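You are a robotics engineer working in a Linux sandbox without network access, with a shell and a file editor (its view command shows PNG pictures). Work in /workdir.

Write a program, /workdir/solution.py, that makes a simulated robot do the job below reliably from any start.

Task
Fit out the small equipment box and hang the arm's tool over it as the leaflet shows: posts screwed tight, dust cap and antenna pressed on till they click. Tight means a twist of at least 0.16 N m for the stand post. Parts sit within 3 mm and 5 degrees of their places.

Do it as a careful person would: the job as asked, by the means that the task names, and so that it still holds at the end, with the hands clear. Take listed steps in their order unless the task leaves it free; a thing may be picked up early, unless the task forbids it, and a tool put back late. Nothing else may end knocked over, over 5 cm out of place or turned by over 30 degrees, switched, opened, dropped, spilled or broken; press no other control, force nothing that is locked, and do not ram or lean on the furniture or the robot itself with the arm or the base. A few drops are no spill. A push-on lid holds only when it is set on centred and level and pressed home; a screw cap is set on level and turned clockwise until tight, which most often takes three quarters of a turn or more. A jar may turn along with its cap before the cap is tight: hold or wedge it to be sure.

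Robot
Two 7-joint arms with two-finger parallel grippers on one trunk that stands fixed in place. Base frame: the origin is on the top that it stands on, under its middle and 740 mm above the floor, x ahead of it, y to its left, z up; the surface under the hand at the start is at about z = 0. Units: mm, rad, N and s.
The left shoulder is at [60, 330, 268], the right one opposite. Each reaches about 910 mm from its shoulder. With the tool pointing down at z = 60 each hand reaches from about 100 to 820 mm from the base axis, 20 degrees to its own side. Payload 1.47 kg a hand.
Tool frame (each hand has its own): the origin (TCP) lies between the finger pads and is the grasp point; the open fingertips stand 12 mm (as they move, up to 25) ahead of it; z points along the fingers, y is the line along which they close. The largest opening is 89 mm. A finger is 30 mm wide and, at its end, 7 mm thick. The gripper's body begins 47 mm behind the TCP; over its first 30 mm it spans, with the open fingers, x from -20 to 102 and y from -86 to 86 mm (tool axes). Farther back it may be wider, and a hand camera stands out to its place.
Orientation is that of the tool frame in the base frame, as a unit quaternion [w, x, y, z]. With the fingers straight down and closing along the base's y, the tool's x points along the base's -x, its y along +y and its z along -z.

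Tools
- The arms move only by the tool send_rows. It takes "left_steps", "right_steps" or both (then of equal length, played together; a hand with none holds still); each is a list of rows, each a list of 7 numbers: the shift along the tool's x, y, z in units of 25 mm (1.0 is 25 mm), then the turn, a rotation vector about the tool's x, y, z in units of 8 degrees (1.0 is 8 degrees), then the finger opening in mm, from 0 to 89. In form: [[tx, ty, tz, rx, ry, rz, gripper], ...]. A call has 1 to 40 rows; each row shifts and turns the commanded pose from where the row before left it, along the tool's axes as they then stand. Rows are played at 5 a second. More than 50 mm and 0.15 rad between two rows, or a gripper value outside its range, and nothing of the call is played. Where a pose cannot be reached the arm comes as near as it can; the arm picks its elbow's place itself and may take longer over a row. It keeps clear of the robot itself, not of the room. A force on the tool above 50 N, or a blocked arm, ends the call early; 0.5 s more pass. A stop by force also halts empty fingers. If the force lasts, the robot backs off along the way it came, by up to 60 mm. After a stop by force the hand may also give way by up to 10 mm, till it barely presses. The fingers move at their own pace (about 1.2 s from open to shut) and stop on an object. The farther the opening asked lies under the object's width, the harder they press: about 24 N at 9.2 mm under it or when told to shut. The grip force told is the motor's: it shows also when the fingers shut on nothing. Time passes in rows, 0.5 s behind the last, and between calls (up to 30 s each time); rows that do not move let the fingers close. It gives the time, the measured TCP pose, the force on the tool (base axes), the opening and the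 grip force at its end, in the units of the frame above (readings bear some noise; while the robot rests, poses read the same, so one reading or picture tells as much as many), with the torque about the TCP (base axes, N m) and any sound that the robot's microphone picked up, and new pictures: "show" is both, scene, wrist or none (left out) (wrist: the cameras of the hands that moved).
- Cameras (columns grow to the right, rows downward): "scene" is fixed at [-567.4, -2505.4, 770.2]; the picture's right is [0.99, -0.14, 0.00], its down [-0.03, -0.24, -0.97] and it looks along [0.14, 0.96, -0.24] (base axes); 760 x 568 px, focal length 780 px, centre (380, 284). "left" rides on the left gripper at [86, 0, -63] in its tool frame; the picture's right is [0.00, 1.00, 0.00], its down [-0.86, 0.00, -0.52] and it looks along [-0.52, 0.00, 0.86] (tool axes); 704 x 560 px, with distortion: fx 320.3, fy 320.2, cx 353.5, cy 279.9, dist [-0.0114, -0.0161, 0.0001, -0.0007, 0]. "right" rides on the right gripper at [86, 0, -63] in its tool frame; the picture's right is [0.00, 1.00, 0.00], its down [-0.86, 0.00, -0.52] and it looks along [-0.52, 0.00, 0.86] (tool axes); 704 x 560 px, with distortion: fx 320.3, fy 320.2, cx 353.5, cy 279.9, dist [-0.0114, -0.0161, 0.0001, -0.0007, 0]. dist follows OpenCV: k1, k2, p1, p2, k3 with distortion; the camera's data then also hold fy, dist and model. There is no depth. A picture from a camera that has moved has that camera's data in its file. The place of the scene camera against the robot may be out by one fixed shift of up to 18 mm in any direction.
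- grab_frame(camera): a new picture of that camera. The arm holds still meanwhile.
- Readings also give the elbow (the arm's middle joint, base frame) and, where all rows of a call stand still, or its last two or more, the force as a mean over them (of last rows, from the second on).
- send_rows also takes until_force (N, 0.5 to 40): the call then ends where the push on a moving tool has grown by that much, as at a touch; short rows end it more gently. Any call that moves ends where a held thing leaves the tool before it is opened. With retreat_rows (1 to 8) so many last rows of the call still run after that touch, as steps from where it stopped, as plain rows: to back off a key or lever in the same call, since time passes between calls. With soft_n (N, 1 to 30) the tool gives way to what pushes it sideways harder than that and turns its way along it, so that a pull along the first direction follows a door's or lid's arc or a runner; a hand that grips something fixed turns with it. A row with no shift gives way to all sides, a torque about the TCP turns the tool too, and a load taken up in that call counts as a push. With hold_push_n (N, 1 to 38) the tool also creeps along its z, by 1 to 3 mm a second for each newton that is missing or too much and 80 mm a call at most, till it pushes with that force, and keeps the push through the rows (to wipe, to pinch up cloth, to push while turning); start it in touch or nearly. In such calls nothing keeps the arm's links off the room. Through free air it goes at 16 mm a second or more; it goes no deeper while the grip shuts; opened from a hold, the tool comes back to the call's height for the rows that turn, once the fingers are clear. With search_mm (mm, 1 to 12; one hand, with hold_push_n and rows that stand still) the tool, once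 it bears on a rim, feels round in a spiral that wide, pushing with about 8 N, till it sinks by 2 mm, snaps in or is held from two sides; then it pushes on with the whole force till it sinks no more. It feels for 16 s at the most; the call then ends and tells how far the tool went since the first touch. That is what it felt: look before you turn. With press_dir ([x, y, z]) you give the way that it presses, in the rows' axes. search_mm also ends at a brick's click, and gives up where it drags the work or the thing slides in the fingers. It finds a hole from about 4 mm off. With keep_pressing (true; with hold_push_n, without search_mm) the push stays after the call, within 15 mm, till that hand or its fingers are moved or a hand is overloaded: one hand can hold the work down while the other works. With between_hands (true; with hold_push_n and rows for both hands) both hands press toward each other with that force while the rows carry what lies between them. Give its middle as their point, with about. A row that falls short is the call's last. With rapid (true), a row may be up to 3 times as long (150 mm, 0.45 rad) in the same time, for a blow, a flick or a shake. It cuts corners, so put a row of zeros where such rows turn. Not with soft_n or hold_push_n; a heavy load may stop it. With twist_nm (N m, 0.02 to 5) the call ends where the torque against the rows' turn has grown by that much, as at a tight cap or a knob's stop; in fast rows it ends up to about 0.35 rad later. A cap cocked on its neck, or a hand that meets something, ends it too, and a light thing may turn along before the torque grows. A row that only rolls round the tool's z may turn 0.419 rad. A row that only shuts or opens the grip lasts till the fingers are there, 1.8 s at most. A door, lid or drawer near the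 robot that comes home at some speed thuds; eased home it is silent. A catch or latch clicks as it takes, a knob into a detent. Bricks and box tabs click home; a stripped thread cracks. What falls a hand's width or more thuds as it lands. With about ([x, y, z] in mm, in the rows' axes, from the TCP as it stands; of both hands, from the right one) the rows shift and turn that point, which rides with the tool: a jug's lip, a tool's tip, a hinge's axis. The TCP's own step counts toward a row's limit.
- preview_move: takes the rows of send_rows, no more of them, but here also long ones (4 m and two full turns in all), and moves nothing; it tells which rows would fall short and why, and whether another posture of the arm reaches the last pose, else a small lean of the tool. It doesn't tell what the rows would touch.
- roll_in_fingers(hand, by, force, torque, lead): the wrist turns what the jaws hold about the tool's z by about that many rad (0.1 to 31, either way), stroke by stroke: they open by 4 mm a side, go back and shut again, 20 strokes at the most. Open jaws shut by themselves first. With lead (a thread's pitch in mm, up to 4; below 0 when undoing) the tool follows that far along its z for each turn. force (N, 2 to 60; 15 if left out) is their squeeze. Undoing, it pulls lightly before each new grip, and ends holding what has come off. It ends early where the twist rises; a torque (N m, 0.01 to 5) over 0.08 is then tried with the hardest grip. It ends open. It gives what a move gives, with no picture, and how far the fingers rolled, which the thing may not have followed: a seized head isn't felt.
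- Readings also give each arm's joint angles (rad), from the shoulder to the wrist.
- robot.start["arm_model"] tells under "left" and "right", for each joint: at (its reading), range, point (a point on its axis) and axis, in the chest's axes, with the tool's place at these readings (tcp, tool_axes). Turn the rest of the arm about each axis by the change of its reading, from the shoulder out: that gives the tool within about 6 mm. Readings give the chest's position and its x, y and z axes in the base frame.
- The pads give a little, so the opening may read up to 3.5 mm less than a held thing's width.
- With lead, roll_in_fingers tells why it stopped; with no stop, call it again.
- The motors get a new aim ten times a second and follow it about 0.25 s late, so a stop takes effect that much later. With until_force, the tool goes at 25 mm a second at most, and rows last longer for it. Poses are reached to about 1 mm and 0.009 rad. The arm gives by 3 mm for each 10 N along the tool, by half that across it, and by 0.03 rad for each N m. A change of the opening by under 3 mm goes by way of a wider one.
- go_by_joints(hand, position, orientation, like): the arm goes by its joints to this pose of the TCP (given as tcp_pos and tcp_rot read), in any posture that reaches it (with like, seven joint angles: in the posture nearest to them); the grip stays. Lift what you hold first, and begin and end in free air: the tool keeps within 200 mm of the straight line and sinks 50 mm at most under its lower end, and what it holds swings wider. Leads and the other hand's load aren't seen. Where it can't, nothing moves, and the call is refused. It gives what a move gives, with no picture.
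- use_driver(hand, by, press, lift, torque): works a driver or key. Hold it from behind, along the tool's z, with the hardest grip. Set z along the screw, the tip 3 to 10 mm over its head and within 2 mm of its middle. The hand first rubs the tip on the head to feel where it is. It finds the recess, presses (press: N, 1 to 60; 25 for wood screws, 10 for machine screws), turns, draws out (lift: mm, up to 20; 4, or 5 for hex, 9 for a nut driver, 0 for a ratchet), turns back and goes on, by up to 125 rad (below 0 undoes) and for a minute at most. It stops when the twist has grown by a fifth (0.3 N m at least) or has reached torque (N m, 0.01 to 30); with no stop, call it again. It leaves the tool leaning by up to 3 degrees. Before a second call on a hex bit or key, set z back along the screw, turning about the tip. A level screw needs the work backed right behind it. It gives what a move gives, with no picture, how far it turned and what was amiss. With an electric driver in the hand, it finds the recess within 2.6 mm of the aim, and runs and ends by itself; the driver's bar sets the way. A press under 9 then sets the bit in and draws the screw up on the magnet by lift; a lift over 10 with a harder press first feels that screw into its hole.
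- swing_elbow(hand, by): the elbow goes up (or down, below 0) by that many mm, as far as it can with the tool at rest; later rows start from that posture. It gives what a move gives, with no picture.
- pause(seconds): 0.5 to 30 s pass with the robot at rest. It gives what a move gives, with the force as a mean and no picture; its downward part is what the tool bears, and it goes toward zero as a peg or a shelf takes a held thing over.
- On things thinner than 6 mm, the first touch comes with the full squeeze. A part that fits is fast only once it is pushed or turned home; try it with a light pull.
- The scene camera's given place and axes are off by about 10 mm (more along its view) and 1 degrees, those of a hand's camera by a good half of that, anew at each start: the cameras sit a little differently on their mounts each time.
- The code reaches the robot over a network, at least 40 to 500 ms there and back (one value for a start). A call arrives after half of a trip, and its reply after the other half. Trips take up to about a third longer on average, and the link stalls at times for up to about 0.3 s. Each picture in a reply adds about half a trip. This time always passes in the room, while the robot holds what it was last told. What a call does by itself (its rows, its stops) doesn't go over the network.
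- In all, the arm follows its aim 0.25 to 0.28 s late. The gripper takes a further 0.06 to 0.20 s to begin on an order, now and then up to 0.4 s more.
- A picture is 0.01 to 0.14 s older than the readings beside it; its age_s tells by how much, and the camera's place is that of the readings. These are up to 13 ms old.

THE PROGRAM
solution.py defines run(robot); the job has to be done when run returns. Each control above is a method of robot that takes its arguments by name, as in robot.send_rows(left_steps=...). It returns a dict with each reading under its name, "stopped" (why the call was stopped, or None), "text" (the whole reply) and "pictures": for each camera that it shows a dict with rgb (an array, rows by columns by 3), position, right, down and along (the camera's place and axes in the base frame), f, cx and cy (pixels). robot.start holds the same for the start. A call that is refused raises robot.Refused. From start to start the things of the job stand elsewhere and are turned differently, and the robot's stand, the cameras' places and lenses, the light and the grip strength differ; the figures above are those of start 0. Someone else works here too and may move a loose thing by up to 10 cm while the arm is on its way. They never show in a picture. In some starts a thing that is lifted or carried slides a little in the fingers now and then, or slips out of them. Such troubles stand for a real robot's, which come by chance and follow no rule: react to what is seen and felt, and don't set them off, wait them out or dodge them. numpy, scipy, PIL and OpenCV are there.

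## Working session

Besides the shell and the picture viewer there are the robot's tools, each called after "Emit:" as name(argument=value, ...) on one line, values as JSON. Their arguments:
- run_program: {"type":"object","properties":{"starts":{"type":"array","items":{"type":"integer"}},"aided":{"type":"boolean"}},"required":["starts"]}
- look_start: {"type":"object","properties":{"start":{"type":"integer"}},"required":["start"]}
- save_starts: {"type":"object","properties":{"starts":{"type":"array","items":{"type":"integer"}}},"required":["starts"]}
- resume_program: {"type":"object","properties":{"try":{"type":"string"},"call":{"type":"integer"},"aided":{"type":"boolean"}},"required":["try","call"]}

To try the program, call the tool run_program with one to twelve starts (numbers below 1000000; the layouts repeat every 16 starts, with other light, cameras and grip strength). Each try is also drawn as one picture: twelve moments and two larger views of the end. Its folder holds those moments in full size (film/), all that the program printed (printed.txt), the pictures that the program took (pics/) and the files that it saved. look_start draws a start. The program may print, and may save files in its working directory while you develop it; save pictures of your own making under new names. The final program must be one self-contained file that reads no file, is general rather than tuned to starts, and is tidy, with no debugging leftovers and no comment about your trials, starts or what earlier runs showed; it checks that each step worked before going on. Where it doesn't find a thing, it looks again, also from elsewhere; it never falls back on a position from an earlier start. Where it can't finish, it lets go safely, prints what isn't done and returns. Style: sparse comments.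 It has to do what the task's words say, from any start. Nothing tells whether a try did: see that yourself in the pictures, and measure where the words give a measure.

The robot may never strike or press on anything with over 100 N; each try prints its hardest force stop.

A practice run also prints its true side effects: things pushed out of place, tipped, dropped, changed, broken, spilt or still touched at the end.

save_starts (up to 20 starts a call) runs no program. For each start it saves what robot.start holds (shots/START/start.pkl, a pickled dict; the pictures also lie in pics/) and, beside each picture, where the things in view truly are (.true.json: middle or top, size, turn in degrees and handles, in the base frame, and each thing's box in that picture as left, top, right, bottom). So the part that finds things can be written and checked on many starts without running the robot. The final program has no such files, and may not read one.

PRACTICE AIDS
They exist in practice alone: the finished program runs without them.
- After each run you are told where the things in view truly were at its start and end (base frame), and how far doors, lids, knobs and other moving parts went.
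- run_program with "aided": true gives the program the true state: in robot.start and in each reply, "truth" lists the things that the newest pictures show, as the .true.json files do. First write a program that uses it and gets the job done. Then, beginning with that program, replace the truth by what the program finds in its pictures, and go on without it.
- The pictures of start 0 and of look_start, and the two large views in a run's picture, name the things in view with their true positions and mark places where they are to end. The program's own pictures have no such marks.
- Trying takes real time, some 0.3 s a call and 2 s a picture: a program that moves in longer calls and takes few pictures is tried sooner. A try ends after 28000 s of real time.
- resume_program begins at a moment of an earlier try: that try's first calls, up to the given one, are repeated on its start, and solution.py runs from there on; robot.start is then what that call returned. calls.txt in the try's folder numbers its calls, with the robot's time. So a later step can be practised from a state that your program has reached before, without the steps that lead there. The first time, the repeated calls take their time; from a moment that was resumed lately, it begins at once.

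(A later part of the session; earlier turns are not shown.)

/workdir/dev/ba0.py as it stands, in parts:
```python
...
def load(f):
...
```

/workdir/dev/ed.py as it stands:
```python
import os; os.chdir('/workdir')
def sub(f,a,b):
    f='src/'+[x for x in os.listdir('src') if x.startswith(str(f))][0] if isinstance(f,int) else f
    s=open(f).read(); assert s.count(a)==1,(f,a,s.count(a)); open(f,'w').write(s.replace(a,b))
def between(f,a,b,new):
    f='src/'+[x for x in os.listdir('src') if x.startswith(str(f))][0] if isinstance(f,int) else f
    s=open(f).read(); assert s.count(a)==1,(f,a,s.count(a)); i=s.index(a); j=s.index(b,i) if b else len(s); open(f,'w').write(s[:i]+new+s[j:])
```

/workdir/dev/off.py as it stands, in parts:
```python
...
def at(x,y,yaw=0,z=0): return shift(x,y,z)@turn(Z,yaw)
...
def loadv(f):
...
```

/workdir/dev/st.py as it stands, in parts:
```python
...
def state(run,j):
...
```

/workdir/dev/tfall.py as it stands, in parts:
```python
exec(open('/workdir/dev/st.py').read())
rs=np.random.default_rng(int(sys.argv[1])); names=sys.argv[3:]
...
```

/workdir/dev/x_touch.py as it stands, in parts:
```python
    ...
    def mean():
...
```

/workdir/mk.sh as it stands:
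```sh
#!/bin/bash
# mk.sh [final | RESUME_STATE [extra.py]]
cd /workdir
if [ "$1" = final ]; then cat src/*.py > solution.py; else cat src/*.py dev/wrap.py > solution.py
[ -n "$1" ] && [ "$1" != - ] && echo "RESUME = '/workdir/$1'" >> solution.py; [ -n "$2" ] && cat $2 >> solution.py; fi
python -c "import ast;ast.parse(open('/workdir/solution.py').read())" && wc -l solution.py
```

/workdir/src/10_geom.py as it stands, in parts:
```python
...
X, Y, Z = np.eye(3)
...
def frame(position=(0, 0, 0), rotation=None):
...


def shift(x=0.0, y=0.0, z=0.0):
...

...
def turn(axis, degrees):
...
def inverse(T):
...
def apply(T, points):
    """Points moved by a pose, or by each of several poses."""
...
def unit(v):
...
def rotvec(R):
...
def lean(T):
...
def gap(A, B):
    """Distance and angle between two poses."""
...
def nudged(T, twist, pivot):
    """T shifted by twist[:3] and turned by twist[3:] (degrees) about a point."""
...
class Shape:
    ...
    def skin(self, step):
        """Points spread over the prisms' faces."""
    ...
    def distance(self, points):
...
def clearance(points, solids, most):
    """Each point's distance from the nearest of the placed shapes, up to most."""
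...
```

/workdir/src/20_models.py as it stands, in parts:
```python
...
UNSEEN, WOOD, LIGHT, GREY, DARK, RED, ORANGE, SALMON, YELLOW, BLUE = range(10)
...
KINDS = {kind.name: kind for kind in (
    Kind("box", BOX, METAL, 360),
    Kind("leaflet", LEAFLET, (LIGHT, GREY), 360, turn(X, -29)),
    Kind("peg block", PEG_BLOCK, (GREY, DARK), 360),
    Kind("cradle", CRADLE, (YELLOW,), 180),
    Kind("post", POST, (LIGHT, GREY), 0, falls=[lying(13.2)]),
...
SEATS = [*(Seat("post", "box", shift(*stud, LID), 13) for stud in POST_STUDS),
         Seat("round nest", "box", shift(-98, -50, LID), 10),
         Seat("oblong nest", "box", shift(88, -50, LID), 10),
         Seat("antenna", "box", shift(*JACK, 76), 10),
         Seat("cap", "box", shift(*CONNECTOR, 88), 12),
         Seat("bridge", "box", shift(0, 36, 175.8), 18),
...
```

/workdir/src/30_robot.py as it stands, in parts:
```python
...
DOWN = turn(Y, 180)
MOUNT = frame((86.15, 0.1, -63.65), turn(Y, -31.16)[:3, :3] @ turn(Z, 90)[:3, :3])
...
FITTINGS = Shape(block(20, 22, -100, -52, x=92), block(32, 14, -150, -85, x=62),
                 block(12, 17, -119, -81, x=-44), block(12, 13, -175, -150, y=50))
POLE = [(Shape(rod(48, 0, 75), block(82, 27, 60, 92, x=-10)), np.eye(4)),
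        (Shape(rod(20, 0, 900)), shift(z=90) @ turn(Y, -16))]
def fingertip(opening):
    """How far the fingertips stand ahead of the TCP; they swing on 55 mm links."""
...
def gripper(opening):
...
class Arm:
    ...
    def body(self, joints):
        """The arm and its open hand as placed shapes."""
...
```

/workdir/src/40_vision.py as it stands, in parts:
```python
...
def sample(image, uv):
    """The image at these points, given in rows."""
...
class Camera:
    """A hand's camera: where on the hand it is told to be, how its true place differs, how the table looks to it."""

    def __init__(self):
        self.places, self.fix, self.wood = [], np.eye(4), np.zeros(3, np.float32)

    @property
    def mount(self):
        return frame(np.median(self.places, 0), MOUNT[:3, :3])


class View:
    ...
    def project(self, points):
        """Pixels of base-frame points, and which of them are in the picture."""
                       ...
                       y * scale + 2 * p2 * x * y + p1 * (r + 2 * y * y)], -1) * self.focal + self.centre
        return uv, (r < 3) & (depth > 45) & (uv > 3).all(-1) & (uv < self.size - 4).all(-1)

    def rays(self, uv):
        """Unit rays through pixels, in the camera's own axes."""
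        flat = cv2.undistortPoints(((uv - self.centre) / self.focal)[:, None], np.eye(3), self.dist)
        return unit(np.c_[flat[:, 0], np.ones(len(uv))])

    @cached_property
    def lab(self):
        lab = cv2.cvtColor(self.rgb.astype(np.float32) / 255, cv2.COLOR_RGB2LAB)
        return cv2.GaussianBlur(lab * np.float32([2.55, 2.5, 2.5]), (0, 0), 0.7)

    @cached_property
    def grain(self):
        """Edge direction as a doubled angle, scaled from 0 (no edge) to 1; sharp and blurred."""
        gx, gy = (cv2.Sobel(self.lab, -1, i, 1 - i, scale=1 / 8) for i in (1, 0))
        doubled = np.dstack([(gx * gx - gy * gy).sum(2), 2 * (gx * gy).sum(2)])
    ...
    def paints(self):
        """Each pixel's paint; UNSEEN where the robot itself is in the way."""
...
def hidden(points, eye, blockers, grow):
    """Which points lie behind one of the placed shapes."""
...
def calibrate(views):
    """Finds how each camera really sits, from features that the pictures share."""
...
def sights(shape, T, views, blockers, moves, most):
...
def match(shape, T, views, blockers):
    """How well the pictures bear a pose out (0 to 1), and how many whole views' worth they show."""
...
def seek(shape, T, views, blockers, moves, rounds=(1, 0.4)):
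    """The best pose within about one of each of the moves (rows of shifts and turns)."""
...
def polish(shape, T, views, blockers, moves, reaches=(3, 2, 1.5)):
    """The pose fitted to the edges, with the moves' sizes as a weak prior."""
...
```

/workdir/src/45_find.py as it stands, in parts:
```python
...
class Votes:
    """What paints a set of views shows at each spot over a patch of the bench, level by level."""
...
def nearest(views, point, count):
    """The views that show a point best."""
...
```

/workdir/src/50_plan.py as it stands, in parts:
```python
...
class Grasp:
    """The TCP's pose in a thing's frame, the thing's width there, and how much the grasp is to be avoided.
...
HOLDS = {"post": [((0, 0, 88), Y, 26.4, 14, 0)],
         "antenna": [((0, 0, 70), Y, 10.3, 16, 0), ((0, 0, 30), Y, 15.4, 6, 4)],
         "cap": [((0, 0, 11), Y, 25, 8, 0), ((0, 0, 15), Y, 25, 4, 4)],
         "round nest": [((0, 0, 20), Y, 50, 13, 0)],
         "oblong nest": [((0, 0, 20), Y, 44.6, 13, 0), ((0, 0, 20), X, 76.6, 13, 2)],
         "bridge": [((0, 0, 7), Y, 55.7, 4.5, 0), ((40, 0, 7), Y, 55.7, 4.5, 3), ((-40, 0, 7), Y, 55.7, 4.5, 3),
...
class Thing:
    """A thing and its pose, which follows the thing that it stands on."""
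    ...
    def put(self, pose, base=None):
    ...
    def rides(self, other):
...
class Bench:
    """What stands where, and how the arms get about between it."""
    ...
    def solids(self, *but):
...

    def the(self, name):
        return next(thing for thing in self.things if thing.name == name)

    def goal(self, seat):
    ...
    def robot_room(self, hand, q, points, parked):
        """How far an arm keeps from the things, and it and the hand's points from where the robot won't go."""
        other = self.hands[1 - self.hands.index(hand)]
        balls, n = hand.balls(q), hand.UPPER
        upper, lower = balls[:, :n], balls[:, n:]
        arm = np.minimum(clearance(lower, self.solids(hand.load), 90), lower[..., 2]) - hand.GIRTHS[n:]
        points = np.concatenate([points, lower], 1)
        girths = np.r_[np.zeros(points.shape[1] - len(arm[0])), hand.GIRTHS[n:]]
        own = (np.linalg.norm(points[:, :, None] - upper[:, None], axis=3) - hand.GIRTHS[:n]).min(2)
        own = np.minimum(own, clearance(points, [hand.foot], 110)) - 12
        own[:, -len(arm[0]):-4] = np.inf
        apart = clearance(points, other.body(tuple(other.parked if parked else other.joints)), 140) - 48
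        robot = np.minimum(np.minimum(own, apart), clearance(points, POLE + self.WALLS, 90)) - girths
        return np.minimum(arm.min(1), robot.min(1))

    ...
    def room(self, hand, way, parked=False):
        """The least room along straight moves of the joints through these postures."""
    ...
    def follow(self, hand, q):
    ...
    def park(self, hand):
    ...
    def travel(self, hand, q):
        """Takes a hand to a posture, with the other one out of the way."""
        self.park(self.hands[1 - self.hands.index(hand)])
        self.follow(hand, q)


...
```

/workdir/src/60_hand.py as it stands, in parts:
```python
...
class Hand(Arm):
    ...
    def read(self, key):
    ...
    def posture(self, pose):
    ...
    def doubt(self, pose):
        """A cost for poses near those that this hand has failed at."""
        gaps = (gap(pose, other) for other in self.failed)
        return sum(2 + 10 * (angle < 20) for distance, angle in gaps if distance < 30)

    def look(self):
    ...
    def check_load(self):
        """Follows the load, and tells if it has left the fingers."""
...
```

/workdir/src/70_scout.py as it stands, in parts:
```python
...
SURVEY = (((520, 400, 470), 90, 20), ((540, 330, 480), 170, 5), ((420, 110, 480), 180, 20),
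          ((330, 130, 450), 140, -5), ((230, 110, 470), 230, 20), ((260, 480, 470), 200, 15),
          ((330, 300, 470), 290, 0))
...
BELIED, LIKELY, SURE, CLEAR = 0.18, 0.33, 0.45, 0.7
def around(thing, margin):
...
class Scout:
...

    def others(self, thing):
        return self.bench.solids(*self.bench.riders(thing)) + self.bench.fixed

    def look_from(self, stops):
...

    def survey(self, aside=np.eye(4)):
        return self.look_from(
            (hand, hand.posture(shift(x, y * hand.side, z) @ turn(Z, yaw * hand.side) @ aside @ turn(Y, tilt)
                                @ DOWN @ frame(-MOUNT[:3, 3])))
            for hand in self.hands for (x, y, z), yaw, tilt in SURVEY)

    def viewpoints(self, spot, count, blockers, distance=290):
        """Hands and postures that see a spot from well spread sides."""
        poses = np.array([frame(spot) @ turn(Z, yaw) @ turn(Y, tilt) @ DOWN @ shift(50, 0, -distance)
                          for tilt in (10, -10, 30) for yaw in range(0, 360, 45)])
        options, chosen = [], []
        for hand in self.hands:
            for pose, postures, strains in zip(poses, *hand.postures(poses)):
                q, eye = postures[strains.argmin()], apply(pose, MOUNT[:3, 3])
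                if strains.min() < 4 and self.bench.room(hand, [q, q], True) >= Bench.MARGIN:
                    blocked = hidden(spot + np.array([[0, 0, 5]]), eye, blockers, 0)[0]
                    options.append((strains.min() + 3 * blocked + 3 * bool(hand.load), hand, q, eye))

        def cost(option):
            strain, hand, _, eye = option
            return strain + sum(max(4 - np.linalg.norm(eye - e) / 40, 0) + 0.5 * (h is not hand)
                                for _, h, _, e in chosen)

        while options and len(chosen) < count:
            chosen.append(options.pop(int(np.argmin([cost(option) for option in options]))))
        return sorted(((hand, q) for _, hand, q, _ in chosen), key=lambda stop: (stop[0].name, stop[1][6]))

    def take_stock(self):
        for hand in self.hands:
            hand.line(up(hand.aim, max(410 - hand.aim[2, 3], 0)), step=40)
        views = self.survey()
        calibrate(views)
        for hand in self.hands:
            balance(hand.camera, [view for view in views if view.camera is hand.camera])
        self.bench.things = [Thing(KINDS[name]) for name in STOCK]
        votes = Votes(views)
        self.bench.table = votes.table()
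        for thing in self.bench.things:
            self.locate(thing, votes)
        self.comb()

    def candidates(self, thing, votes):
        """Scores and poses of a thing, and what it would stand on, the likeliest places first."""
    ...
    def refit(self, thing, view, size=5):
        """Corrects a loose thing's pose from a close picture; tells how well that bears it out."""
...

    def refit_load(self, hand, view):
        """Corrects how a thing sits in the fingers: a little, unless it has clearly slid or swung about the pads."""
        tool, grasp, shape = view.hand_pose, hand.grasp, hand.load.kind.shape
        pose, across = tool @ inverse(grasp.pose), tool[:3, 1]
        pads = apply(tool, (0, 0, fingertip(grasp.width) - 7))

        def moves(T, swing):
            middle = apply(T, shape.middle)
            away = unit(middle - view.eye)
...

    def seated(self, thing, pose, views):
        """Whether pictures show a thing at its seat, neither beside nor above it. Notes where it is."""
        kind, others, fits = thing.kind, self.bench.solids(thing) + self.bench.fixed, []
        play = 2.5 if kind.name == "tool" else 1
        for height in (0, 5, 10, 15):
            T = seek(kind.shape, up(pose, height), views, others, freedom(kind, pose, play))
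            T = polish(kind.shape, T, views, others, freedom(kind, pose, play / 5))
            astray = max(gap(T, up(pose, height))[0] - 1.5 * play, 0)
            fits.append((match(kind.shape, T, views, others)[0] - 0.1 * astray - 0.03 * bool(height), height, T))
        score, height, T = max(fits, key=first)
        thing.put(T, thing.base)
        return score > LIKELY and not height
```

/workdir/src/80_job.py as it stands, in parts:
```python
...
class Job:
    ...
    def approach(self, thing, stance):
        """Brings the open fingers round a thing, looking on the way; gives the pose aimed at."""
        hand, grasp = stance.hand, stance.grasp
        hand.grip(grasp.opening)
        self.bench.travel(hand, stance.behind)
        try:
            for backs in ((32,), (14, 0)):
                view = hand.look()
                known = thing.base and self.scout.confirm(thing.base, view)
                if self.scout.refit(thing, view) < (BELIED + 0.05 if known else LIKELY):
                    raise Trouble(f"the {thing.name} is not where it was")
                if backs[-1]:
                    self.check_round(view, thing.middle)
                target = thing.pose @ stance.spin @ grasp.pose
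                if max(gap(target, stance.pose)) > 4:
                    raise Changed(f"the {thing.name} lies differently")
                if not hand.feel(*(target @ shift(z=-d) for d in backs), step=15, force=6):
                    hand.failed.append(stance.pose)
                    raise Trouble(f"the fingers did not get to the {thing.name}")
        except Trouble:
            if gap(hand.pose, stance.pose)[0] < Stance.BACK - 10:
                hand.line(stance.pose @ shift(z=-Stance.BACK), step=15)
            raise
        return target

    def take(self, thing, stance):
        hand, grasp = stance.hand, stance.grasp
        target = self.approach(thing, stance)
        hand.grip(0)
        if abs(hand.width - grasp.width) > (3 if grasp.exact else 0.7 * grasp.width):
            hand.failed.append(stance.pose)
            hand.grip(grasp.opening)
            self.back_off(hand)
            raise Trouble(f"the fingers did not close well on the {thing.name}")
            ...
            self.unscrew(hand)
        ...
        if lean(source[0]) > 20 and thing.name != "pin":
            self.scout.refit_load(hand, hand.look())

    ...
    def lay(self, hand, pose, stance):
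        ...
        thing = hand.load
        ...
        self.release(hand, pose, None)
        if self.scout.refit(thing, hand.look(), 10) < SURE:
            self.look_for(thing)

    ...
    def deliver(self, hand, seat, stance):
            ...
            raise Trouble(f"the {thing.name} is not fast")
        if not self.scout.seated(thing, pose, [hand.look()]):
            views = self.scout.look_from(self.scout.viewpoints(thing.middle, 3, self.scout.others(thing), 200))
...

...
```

```bash
cd /workdir; cat dev/tplan.py | head -40; cat dev/dim2.py | head -12; cat > dev/cases.py <<'E'
import pickle,glob,numpy as np,sys
exec(open('/workdir/dev/off.py').read())
cases=[]
for run in sorted(glob.glob('/workdir/runs/02[378]*')+glob.glob('/workdir/runs/03*')):
    if not os.path.exists(run+'/stateS.pk'): continue
    F=sorted(glob.glob(run+'/v*.pk'))[14:]; D=[pickle.load(open(f,'rb')) for f in F]; k=0
    if not D or not D[0]['truth']: continue
    same=lambda a,b: len(a['things'])==len(b['things']) and all(np.allclose(p[1],q[1]) for p,q in zip(a['things'],b['things']))
    while k+4<len(D):
        G=D[k:k+5]
        if all(d['load'] is None and same(d,G[0]) and d['pose'][2,3]>200 for d in G):
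            truth=[t for d in G for t in d['truth']]
            for i,(n,P,b) in enumerate(G[0]['things']):
                if n not in HOLDS: continue
                mids=[apply(Q,KINDS[n].shape.middle) for m,Q,_ in G[0]['things'] if m==n]; m=apply(P,KINDS[n].shape.middle)
                tr=[t for t in truth if t['name'].endswith(n)]
                if any(np.linalg.norm(t['centre']-m)<8 for t in tr): continue
                free=[t for t in tr if all(np.linalg.norm(t['centre']-o)>8 for o in mids)]
                t=min(free,key=lambda t:np.linalg.norm(t['centre']-m)) if free else None
                if t and np.abs(t['centre']-m)[:2].max()>200+KINDS[n].shape.radius: t=None
                cases.append(dict(run=run,files=F[k:k+5],i=i,name=n,truth=t))
                print(len(cases)-1,run[-11:],F[k][-7:-3],n,np.round(m),t and (t['centre'],t['tilt']))
            k+=5
            while k<len(D) and same(D[k],G[0]): k+=1
        else: k+=1
pickle.dump(cases,open('/workdir/dev/cases.pk','wb'))
E
python dev/cases.py
```

```text
import glob
exec(open('/workdir/dev/off.py').read())
for _f in sorted(glob.glob('/workdir/src/[6-8]*.py')): exec(compile(open(_f).read(),_f,'exec'))
import sys; sys.path.insert(0,'/workdir/dev')
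import lay
class FakeHand(Hand):
    joints=None; width=40
class FakeRobot: pass
def setup(run):
    V,truth=loadviews(run); truth+=[t for t in lay.things(int(run[-2:])%16) if not any(o['name']==t['name'] and np.linalg.norm(np.subtract(t['centre'],o['centre']))<35 for o in truth)]
    r=FakeRobot(); r.start=pickle.load(open(run+'/start.pk','rb')); J=Job(r)
    for h in J.hands: h.__class__=FakeHand; h.joints=h.parked
    seen=set()
    for t in truth:
        n,T=truepose(t)
        if n=='leaflet' and n in seen: continue
        seen.add(n); th=Thing(KINDS[KN.get(n,n)]); th.put(T); J.bench.things.append(th)
    V=list(V.values()); [balance(c,[v for v in V if v.camera is c]) for c in {id(v.camera):v.camera for v in V}.values()]; J.bench.table=Votes(V).table()
    J.out=[]; J.t=time.time()
    def carry(th,p,seat=None):
        b=J.bench; a,c=p[:2]; h=a.hand; tp=time.time()-J.t; t=time.time()
        for o in J.hands:
            if o is not h: o.joints=o.parked
        h.width=a.grasp.opening; r1=b.route(h,a.behind)
        h.joints=a.above; h.load=th; h.grasp=a.grasp; h.width=a.grasp.width; r2=b.route(h,c.above)
        h.load=None; h.joints=c.behind; th.put(p.goal,seat and b.the(seat.base)); th.seat=seat; r3=b.route(h,h.parked); tr=time.time()-t
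        rs=[len(r) if r else '!!' for r in (r1,r2,r3)]
        if p.cost>9 or not seat or '!!' in rs or tp>8 or tr>5 or max(rs)>6:
            J.out.append(f"{th.name[:4]} {h.name[0]} t{180-lean(a.grasp.pose):.0f} w{a.grasp.width} {a.grasp.cost:.0f}+{a.cost:.0f}+{c.cost:.0f} r{rs}"+' flip'*int(min(a.at[5],c.at[5])<0)+f' {tp:.0f}s/{tr:.0f}s'+('' if seat else f' VIA'))
        J.t=time.time()
    J.carry=carry
    return J
if __name__=='__main__':
  for i in sys.argv[1:]:
    J=setup(RUNS[int(i)]); t0=time.time(); J.free_pins(); J.out.append(f'built from {time.time()-t0:.0f}s'); J.t=time.time()
    try:
        for seat in SEATS: J.fit(seat)
    except Hopeless as e: J.out.append(f'!!{e}')
    print(i,' | '.join(J.out),f'{time.time()-t0:.0f}s',flush=True)
exec(open('/workdir/dev/off.py').read())
MV=np.eye(6)[:1]
def model_pts(items,v,block):
    U,N=[np.zeros((0,2))],[np.zeros((0,2))];S=[]
    for k,(sh,T) in enumerate(items):
        s=Sight(sh,T,v,block(v)+[o for j,o in enumerate(items) if j!=k],MV,3000); S.append(s)
        if len(s.uv): U.append(s.uv); N.append(s.normal)
    return np.vstack(U),np.vstack(N),S
def fitdims(make,x0,views,block=lambda v:[],rads=(4,3,2,1.5,1.5),prior=0.05):
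    names=list(x0); x=np.array([x0[k] for k in names],float); xs=x.copy()
    mk=lambda x,v: make(v,**dict(zip(names,x)))
    for rad in rads:
0 028_start42 071r pin [200. -20. 228.] ([199.0, 92.0, 21.0], 180)
1 028_start45 076l tool [400. 440.  65.] ([400.0, 526.0, 65.0], 180)
2 030_start64 017r post [ 450. -401.  198.] ([520.0, -432.0, 24.0], 105)
3 030_start64 024r post [ 461. -292.  190.] ([458.0, -322.0, 88.0], 0)
4 030_start64 052r oblong nest [ 255. -140.  141.] ([168.0, -129.0, 27.0], 0)
5 030_start64 069r cap [511.  95. 234.] ([465.0, 31.0, 10.0], 180)
6 030_start64 113l bridge [364. 143. 203.] ([363.0, 142.0, 6.0], 0)
7 030_start64 125l tool [121. 196.  91.] ([180.0, 173.0, 18.0], 82)
8 030_start64 133l tool [314. 114. 229.] ([316.0, 98.0, 67.0], 16)
9 030_start64 150l cap [465.  30.  10.] None
10 030_start64 150l pin [ 192. -302.  309.] ([281.0, -322.0, 8.0], 90)
11 030_start66 017r post [ 483. -247.  254.] ([481.0, -248.0, 88.0], 0)
12 030_start66 033r post [398. -23. 182.] ([396.0, -25.0, 136.0], 0)
13 030_start66 050l oblong nest [227.  29. 132.] ([212.0, 30.0, 27.0], 0)
14 030_start66 090l bridge [409. 234. 219.] ([416.0, 263.0, 6.0], 0)
15 030_start67 022r post [ 375. -299.  172.] ([365.0, -267.0, 57.0], 36)
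16 030_start67 033r post [ 266. -162.   32.] ([365.0, -267.0, 57.0], 36)
17 030_start67 040r post [ 476. -176.    8.] ([365.0, -267.0, 57.0], 36)
18 030_start67 040r oblong nest [ 208. -189.  194.] ([225.0, -192.0, 27.0], 0)
19 030_start67 052r post [ 476. -176.    8.] ([365.0, -267.0, 57.0], 36)
20 030_start67 052r antenna [ 363. -307.  181.] ([350.0, -328.0, 77.0], 0)
21 030_start67 066l post [ 543. -236.    9.] ([365.0, -267.0, 57.0], 36)
22 030_start67 066l cap [263. -83. 145.] ([250.0, -118.0, 10.0], 180)
23 030_start68 017r post [466. -77. 262.] ([513.0, -11.0, 13.0], 90)
24 030_start68 028l post [252. 167.  28.] ([513.0, -11.0, 13.0], 90)
25 030_start68 035l post [463.  70.  28.] ([513.0, -11.0, 13.0], 90)
26 030_start68 035l round nest [212.  78. 132.] ([236.0, 170.0, 22.0], 140)
27 030_start68 053r post [378. 275.  43.] None
28 030_start68 053r oblong nest [ 271. -102.  160.] ([260.0, -133.0, 27.0], 0)
29 030_start68 053r pin [ 220. -121.    8.] ([219.0, -159.0, 8.0], 90)
30 030_start68 072r post [378. 275.  43.] None
31 030_start68 072r antenna [ 540. -360.   51.] ([601.0, -356.0, 7.0], 93)
32 030_start68 086l post [378. 275.  43.] None
33 030_start68 086l cap [256. 140. 137.] ([252.0, 131.0, 13.0], 90)
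34 030_start68 095l post [462. 115.  34.] ([513.0, -11.0, 13.0], 90)
35 030_start69 022r post [ 416. -165.  158.] ([503.0, -118.0, 13.0], 90)
36 030_start69 028r post [249.  76.  17.] ([503.0, -118.0, 13.0], 90)
37 030_start69 044l post [456.  31.  27.] ([503.0, -118.0, 13.0], 90)
38 030_start69 055l post [253. 171.  27.] None
39 030_start71 022r post [ 459. -212.  189.] ([446.0, -212.0, 88.0], 0)
40 030_start71 039r oblong nest [ 203. -210.   84.] ([205.0, -209.0, 27.0], 0)
41 030_start71 046r oblong nest [ 290. -196.  218.] ([344.0, -231.0, 48.0], 139)
42 030_start71 053r antenna [ 395. -248.  211.] ([395.0, -377.0, 7.0], 93)
43 030_start71 053r pin [ 411. -370.    8.] ([370.0, -420.0, 8.0], 90)
44 030_start71 064l antenna [ 430. -123.  127.] ([438.0, -183.0, 7.0], 93)
45 030_start71 071l cap [136. 181.  99.] ([196.0, 225.0, 10.0], 180)
46 030_start71 103r pin [ 372. -356.  282.] ([232.0, -229.0, 8.0], 90)
47 030_start72 017r post [ 412. -265.  171.] ([398.0, -275.0, 39.0], 90)
48 030_start72 047r round nest [241. -70. 210.] ([203.0, -105.0, 27.0], 0)
49 030_start72 054l round nest [309. 108. 192.] None
50 030_start72 071l round nest [568. 307.  20.] None
51 030_start72 071l cap [223.  69. 113.] ([192.0, 109.0, 10.0], 0)
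52 030_start72 082l round nest [401. 239.   7.] None
53 030_start72 082l pin [ 491. -210.    8.] None
54 030_start72 113l round nest [ 109. -251.   24.] ([127.0, -257.0, 25.0], 90)
55 030_start72 113l pin [ 487. -177.  200.] ([484.0, -179.0, 8.0], 90)
56 030_start74 020r pin [ 495. -216.  197.] ([512.0, -194.0, 8.0], 90)
57 030_start74 027r post [ 453. -249.  236.] ([520.0, -279.0, 13.0], 90)
58 030_start74 034r post [244. -20.  11.] ([368.0, -154.0, 13.0], 90)
59 030_start74 034r post [ 417. -193.  173.] ([368.0, -154.0, 13.0], 90)
60 030_start74 040l post [244. -20.  11.] ([368.0, -154.0, 13.0], 90)
61 030_start74 040l post [266. -12.  39.] ([368.0, -154.0, 13.0], 90)
62 030_start74 047l post [464.  95.  11.] ([368.0, -154.0, 13.0], 90)
63 030_start74 047l post [464.  -7.  12.] ([368.0, -154.0, 13.0], 90)
64 030_start74 047l round nest [179.  52. 134.] ([147.0, 27.0, 27.0], 0)
65 030_start74 064r post [464.  95.  11.] ([368.0, -154.0, 13.0], 90)
66 030_start74 064r post [464.  -7.  12.] ([368.0, -154.0, 13.0], 90)
67 030_start74 064r antenna [ 418. -174.  167.] ([410.0, -184.0, 77.0], 0)
68 030_start74 064r cap [499. 409.  10.] None
69 030_start74 071l post [ 500. -277.   15.] ([520.0, -279.0, 13.0], 90)
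70 030_start74 071l antenna [ 514. -284.   14.] ([410.0, -184.0, 77.0], 0)
71 030_start74 071l cap [502. 386.  74.] ([406.0, 420.0, 10.0], 180)
72 030_start75 017r pin [139. -67.   8.] ([59.0, -19.0, 8.0], 90)
73 030_start75 029r post [ 359. -287.  162.] ([431.0, -294.0, 42.0], 60)
74 030_start75 035r post [211. -97.  30.] ([431.0, -294.0, 42.0], 60)
75 030_start75 042l post [413.  -8.  10.] None
76 030_start75 042l round nest [126.  20. 105.] ([136.0, 6.0, 27.0], 0)
77 030_start75 054l post [413.  -8.  10.] None
78 030_start75 054l oblong nest [ 166. -138.  126.] ([129.0, -138.0, 27.0], 0)
79 030_start75 054l pin [ 135. -116.    8.] None
80 030_start75 066r post [413.  -8.  10.] None
81 030_start75 066r antenna [ 339. -245.  158.] ([331.0, -257.0, 77.0], 0)
82 030_start75 066r pin [ 135. -116.    8.] None
83 030_start77 017l post [278. -76. 268.] ([303.0, -143.0, 13.0], 90)
84 030_start77 030r post [ 301. -141.  113.] ([276.0, -218.0, 13.0], 90)
85 030_start77 037r post [ 262. -180.   12.] ([235.0, -129.0, 13.0], 90)
86 030_start77 054l round nest [556. 253. 108.] ([546.0, 257.0, 27.0], 0)
87 030_start77 075r antenna [177. -53. 162.] ([177.0, -50.0, 77.0], 0)
88 030_start77 087l cap [516. 307. 195.] ([522.0, 340.0, 10.0], 0)
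89 030_start77 099l bridge [265. 309.  94.] ([264.0, 310.0, 6.0], 0)
90 030_start77 111l tool [470. 415. 253.] ([395.0, 506.0, 18.0], 82)
91 030_start77 118l tool [396. 506.  78.] ([396.0, 507.0, 18.0], 82)
92 030_start77 126l tool [470. 446. 183.] ([323.0, 559.0, 18.0], 82)
93 030_start77 140l pin [348. 213. 338.] None
94 030_start79 017l pin [ 515. -137.  171.] ([439.0, -152.0, 8.0], 90)
95 030_start79 028r post [ 304. -135.  157.] None
96 030_start79 028r pin [ 420. -320.    8.] None
97 030_start79 044l post [249. 124.  16.] None
98 030_start79 056r post [465.  48.  10.] None
99 030_start79 056r antenna [ 338. -159.  156.] ([318.0, -171.0, 51.0], 0)
100 030_start79 068l post [549. -88.  12.] None
101 030_start79 068l cap [182.  90.  93.] ([173.0, 97.0, 10.0], 0)
```

```bash
cd /workdir; export OMP_NUM_THREADS=1 OPENBLAS_NUM_THREADS=1; cat > dev/case.py <<'E'
exec(open('/workdir/dev/st.py').read())
CASES=pickle.load(open('/workdir/dev/cases.pk','rb'))
def load_case(k):
    c=CASES[k]; J=state(os.path.basename(c['run']),'S'); V=[loadv(f) for f in c['files']]; D=V[0].d['things']
    T=J.bench.things=[Thing(KINDS[n]) for n,p,b in D]; truth=[t for v in V for t in v.d['truth']]
    for t,(n,p,b) in zip(T,D): t.put(p)
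    for t,(n,p,b) in zip(T,D):
        if b is not None: t.put(p,T[b])
    for t in T:
        for s in SEATS:
            if s.name==t.name and J.bench.the(s.base).rides(T[0]) and gap(t.pose,J.bench.goal(s))[0]<4 and t is not T[c['i']]: t.seat=s
    for o in CASES:
        if o['files']==c['files']: T[o['i']].lost=True
    return J,V,T[c['i']],c['truth']
def right(th,P,t):
    if t is None or P is None: return False
    return np.linalg.norm(apply(P,th.kind.shape.middle)-t['centre'])<5 and abs(lean(P)-t['tilt'])<15
E
cat > /tmp/feat.py <<'E'
exec(open('/workdir/dev/case.py').read())
def feats(kind,T,views,others):
    views=nearest(views,apply(T,kind.shape.middle),10); sh=kind.shape
    P=apply(T,sh.skin(5)); room=np.minimum(clearance(P,others,30),P[:,2]).min()
    mv=np.c_[T[:3,:3].T,np.zeros((3,3))]; num=np.zeros(3); den=np.zeros(3)+1e-9; per=[]
    for s in sights(sh,T,views,others,mv,400):
        nx,ny=s.normal.T; g=sample(s.view.grain[0],s.uv[None])[0]; sup=g[:,0]*(nx*nx-ny*ny)+g[:,1]*2*nx*ny
        w=(unit(s.flow)*s.normal).sum(2)**2*s.share/len(s.uv); num+=w@sup; den+=w.sum(1); per.append((sup.mean(),s.share))
    cloud=sh.middle+np.random.default_rng(0).uniform(-1,1,(3000,3))*sh.half; C=apply(T,cloud[sh.distance(cloud)<-1][:300]); cnt=np.zeros(10)
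    for v in views:
        uv,ok=v.project(C); ok[ok]=~hidden(C[ok],v.eye,others,0); u,w=np.rint(uv[ok]).astype(int).T; cnt+=np.bincount(v.paints[w,u],minlength=10)
    return dict(room=room,axes=num/den,per=per,like=cnt[list(kind.paints)].sum()/max(cnt[1:].sum(),1),wood=cnt[WOOD]/max(cnt[1:].sum(),1))
_settle=settle; LOG=[]
def settle(kind,T,views,others,size,tilting=False):
    s,P=_settle(kind,T,views,others,size,tilting); LOG.append(dict(score=s,T=P,T0=T,tilting=tilting,size=size,**feats(kind,P,views,others))); return s,P
part=int(sys.argv[1]); out={}
for k in range(part,len(CASES),2):
    J,V,th,t=load_case(k); LOG.clear(); votes=Votes(V,around(th,200)); n=0
    for j,c in enumerate(J.scout.candidates(th,votes)):
        for l in LOG[n:]: l['group']=j
        n=len(LOG)
    for l in LOG: l['ok']=right(th,l['T'],t)
    out[k]=list(LOG); pickle.dump(out,open(f'/tmp/feat{part}.pk','wb'))
E
(python /tmp/feat.py 0 > /tmp/f0.log 2>&1 &) ; (python /tmp/feat.py 1 > /tmp/f1.log 2>&1 &); sleep 25; cat /tmp/f?.log; ./mk.sh final
```

```text
1913 solution.py
```

```bash
cd /workdir; export OMP_NUM_THREADS=1 OPENBLAS_NUM_THREADS=1; cp -r src /workdir/dev/src_030; cat > /tmp/e.py <<'E'
exec(open('/workdir/dev/ed.py').read())
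sub(40,'''        self.places, self.fix, self.wood = [], np.eye(4), np.zeros(3, np.float32)
''','''        self.places, self.fix, self.wood, self.blind = [], np.eye(4), np.zeros(3, np.float32), False
''')
sub(40,'''    @cached_property
    def lab(self):''','''    def blank_share(self):
        """How much of the picture is washed out or black."""
        return ((self.rgb.min(2) > 245) | (self.rgb.max(2) < 12)).mean()

    @cached_property
    def lab(self):''')
sub(60,'''        """A cost for poses near those that this hand has failed at."""
        gaps = (gap(pose, other) for other in self.failed)
        return sum(2 + 10 * (angle < 20) for distance, angle in gaps if distance < 30)''','''        """A cost for poses near those that this hand has failed at, and for working without its camera."""
        gaps = (gap(pose, other) for other in self.failed)
        return 4 * self.camera.blind + sum(2 + 10 * (angle < 20) for distance, angle in gaps if distance < 30)''')
sub(70,'''    def others(self, thing):''','''    @property
    def sighted(self):
        return [hand for hand in self.hands if not hand.camera.blind]

    def others(self, thing):''')
between(70,'''    def survey(self''','''    def take_stock''','''    def survey(self, aside=np.eye(4)):
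        return self.look_from(
            (hand, hand.posture(shift(x, y * side, z) @ turn(Z, yaw * side) @ aside @ turn(Y, tilt)
                                @ DOWN @ frame(-MOUNT[:3, 3])))
            for hand in self.sighted for side in (hand.side, -hand.side)[:3 - len(self.sighted)]
            for (x, y, z), yaw, tilt in SURVEY)

    def outlooks(self, hand, spot, distance, tilts, step=45):
        """Postures that point a hand's camera at a spot, each with its strain and the camera's place."""
        poses = np.array([frame(spot) @ turn(Z, yaw) @ turn(Y, tilt) @ DOWN @ shift(50, 0, -distance)
                          for tilt in tilts for yaw in range(0, 360, step)])
        return [(strains.min(), postures[strains.argmin()], apply(pose, MOUNT[:3, 3]))
                for pose, postures, strains in zip(poses, *hand.postures(poses)) if strains.min() < 4]

    def viewpoints(self, spot, count, blockers, distance=290):
        """Hands and postures that see a spot from well spread sides."""
        options = [(strain + 3 * hidden(spot + 5 * Z[None], eye, blockers, 0)[0] + 3 * bool(hand.load), hand, q, eye)
                   for hand in self.sighted for strain, q, eye in self.outlooks(hand, spot, distance, (10, -10, 30))
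                   if self.bench.room(hand, [q, q], True) >= Bench.MARGIN]
        chosen = []

        def cost(option):
            strain, hand, _, eye = option
            return strain + sum(max(4 - np.linalg.norm(eye - e) / 40, 0) + 0.5 * (h is not hand)
                                for _, h, _, e in chosen)

        while options and len(chosen) < count:
            chosen.append(options.pop(int(np.argmin([cost(option) for option in options]))))
        return sorted(((hand, q) for _, hand, q, _ in chosen), key=lambda stop: (stop[0].name, stop[1][6]))

    def from_aside(self, hand, thing):
        """A picture of a thing in or under a hand, taken by the other one; None where that cannot be had."""
        bench, helper = self.bench, self.bench.other(hand)
        parts = POLE + hand.body(tuple(hand.joints))[:2] + [(gripper(hand.width), hand.pose), (FITTINGS, hand.pose)]
        skin, blockers = apply(thing.pose, thing.kind.shape.skin(8)), parts + bench.solids(thing)
        own_ray = unit(apply(hand.pose, MOUNT[:3, 3]) - thing.middle) * (not hand.camera.blind)
        options = [(strain + distance / 100 + 12 * hidden(skin, eye, blockers, 0).mean()
                    + 6 * (unit(eye - thing.middle) @ own_ray) ** 2, q)
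                   for distance in (170, 280) * (not helper.camera.blind)
                   for strain, q, eye in self.outlooks(helper, thing.middle, distance, (-50, -30, 55, 80), 20)]
        roomy = (q for _, q in sorted(options, key=first) if bench.room(helper, [q, q]) >= Bench.MARGIN)
        for q in itertools.islice(roomy, 3):
            try:
                bench.follow(helper, q)
                view = helper.look()
                view.robot_parts += parts
                return view
            except Blocked:
                continue
            finally:
                bench.park(helper)
        return None

    def look_at(self, hand, thing):
        return hand.camera.blind and self.from_aside(hand, thing) or hand.look()

''')
sub(70,'''        views = self.survey()
        calibrate(views)
        for hand in self.hands:''','''        blank, worst = max(((hand.look().blank_share(), hand) for hand in self.hands), key=first)
        worst.camera.blind = bool(blank > 0.4)
        views = self.survey()
        calibrate(views)
        for hand in self.sighted:''')
between(70,'''    def refit_load(''','''    def seated(''','''    def fit_load(self, hand, views):
        """The held thing's score and pose, and whether it has clearly slid or swung about the pads."""
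        tool, grasp, shape = hand.pose, hand.grasp, hand.load.kind.shape
        pose, across, blockers = hand.load_pose, tool[:3, 1], self.bench.solids(hand.load)
        pads, down = apply(tool, (0, 0, fingertip(grasp.width) - 7)), across * across[2] - Z

        def moves(T, swing):
            middle = apply(T, shape.middle)
            away = unit(middle - apply(tool, MOUNT[:3, 3]))
            slides = np.c_[[0.3 * across, 1.5 * np.cross(across, away), away], np.zeros((3, 3))]
            swings = [2 * np.r_[np.cross(across, middle - pads) * math.radians(1), across]]
            spins = [np.r_[0, 0, 0, T[:3, 2]]] * (hand.load.name == "tool")
            return np.vstack([slides, *swings, *spins]) if swing else slides

        def fitted(slide, angle, swing, reach):
            T = nudged(pose, np.r_[slide * down, angle * across], pads)
            T = seek(shape, T, views, blockers, reach * moves(T, swing))
            T = polish(shape, T, views, blockers, moves(T, swing))
            return match(shape, T, views, blockers)[0] - 0.002 * gap(T, pose)[1], T, True

        kept = polish(shape, pose, views, blockers, moves(pose, False) * [[1], [0.3], [0.1]])
        best = match(shape, kept, views, blockers)[0], kept, False
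        wide = [(slide, 0, False, 8) for slide in range(0, 50, 10)]
        wide += [(0, angle, True, 6) for angle in range(-60, 61, 10)]
        wide += [(slide, angle, True, 6) for slide in (10, 20, 30) for angle in (-25, -10, 10, 25)]
        for tries, gain in (([(0, 0, False, 4)], 0.12), ([(0, 0, True, 4)], 0.11), (wide, 0.15)):
            found = max((fitted(*way) for way in tries), key=first)
            if found[0] > max(best[0] + gain / len(views), LIKELY):
                best = found
        return best

    def refit_load(self, hand, view):
        """Corrects how a thing sits in the fingers; where that is in doubt, the other camera has a look too."""
        score, pose, changed = self.fit_load(hand, [view])
        aside = (changed or score < LIKELY) and view.camera is hand.camera and self.from_aside(hand, hand.load)
        if aside:
            hand.check_load()
            score, pose, _ = self.fit_load(hand, [hand.look(), aside])
        if score > LIKELY:
            hand.grasp = Grasp(inverse(pose) @ hand.pose, hand.grasp.width, hand.grasp.cost, hand.grasp.exact)
            hand.load.put(pose)
        return score

''')
sub(50,'''    def the(self, name):''','''    def other(self, hand):
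        return self.hands[1 - self.hands.index(hand)]

    def the(self, name):''')
sub(50,'''        other = self.hands[1 - self.hands.index(hand)]
        balls, n = hand.balls(q), hand.UPPER''','''        other, balls, n = self.other(hand), hand.balls(q), hand.UPPER''')
sub(50,'''self.park(self.hands[1 - self.hands.index(hand)])''','''self.park(self.other(hand))''')
sub(80,'''                view = hand.look()
                known''','''                view = self.scout.look_at(hand, thing)
                known''')
sub(80,'''self.scout.refit_load(hand, hand.look())''','''self.scout.refit_load(hand, self.scout.look_at(hand, thing))''')
sub(80,'''        view = hand.look()
        self.check_round''','''        view = self.scout.look_at(hand, thing)
        self.check_round''')
sub(80,'''self.scout.refit(thing, hand.look(), 10)''','''self.scout.refit(thing, self.scout.look_at(hand, thing), 10)''')
sub(80,'''        view = hand.look()
        self.scout.refit_load''','''        view = self.scout.look_at(hand, hand.load)
        self.scout.refit_load''')
sub(80,'''self.scout.seated(thing, pose, [hand.look()])''','''self.scout.seated(thing, pose, [self.scout.look_at(hand, thing)])''')
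E
cat /tmp/f?.log; python -c "
import pickle;print([len(pickle.load(open(f'/tmp/feat{i}.pk','rb'))) for i in (0,1)])"; cat > /tmp/a.py <<'E'
exec(open('/workdir/dev/off.py').read())
import collections
G=[]
for f in sorted(glob.glob('/workdir/runs/028*/v*.pk')):
    d=pickle.load(open(f,'rb'))
    if d['load'] is None: continue
    H=d['told']@inverse(frame(d.get('mount',MOUNT[:3,3]),MOUNT[:3,:3])); G.append((f.split('/')[-2]+f[-4],np.r_[(inverse(H)@d['pose'])[:3,3],np.degrees(rotvec((inverse(H)@d['pose'])[:3,:3]))]))
for k in sorted({g[0] for g in G})[:8]:
    a=np.array([g[1] for g in G if g[0]==k]); print(k,len(a),a.mean(0),a.std(0))
E
python /tmp/a.py
```

```text
[3, 3]
028_start34l 12 [ 0.17 -0.01 -0.43 -0.03 -0.06  0.03] [0.32 0.29 0.17 0.04 0.06 0.05]
028_start34r 8 [-0.28  0.11 -0.04  0.03 -0.02  0.05] [0.38 0.23 0.44 0.04 0.03 0.06]
028_start35l 10 [-0.13  0.19 -0.28 -0.02 -0.03  0.05] [0.34 0.59 0.28 0.04 0.04 0.05]
028_start35r 11 [-0.19 -0.02  0.2   0.02 -0.03  0.04] [0.51 0.22 0.52 0.04 0.05 0.05]
028_start36l 10 [-0.48  0.45 -0.38  0.01 -0.02 -0.11] [0.31 0.21 0.2  0.07 0.07 0.06]
028_start36r 10 [-0.18  0.04 -0.01  0.01 -0.04 -0.09] [0.36 0.37 0.28 0.09 0.04 0.1 ]
028_start37l 13 [ 3.59  0.09 -6.37 -0.04 -0.06 -0.04] [0.23 0.36 0.19 0.07 0.04 0.05]
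028_start37r 2 [-0.1   0.21 -0.08  0.05  0.13 -0.03] [0.02 0.07 0.33 0.02 0.01 0.06]
```

```bash
cd /workdir; export OMP_NUM_THREADS=1 OPENBLAS_NUM_THREADS=1; cat >> /tmp/e.py <<'E'
sub(70,'''        """The held thing's score and pose, and whether it has clearly slid or swung about the pads."""
        tool, grasp, shape = hand.pose, hand.grasp, hand.load.kind.shape
        pose, across, blockers = hand.load_pose, tool[:3, 1], self.bench.solids(hand.load)
''','''        """How the hand holds its load, with a score, and whether that has clearly slid or swung about the pads."""
        tool = views[0].hand_pose if views[0].camera is hand.camera else hand.pose
        grasp, shape, blockers = hand.grasp, hand.load.kind.shape, self.bench.solids(hand.load)
        pose, across = tool @ inverse(grasp.pose), tool[:3, 1]
''')
sub(70,'''                best = found
        return best

    def refit_load''','''                best = found
        return best[0], inverse(best[1]) @ tool, best[2]

    def refit_load''')
sub(70,'''            hand.grasp = Grasp(inverse(pose) @ hand.pose, hand.grasp.width, hand.grasp.cost, hand.grasp.exact)
            hand.load.put(pose)
''','''            hand.grasp = Grasp(pose, hand.grasp.width, hand.grasp.cost, hand.grasp.exact)
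            hand.load.put(hand.load_pose)
''')
E
python /tmp/e.py; sleep 420; cat /tmp/f?.log; python -c "
import pickle;print([len(pickle.load(open(f'/tmp/feat{i}.pk','rb'))) for i in (0,1)])"
```

```text
[30, 31]
```

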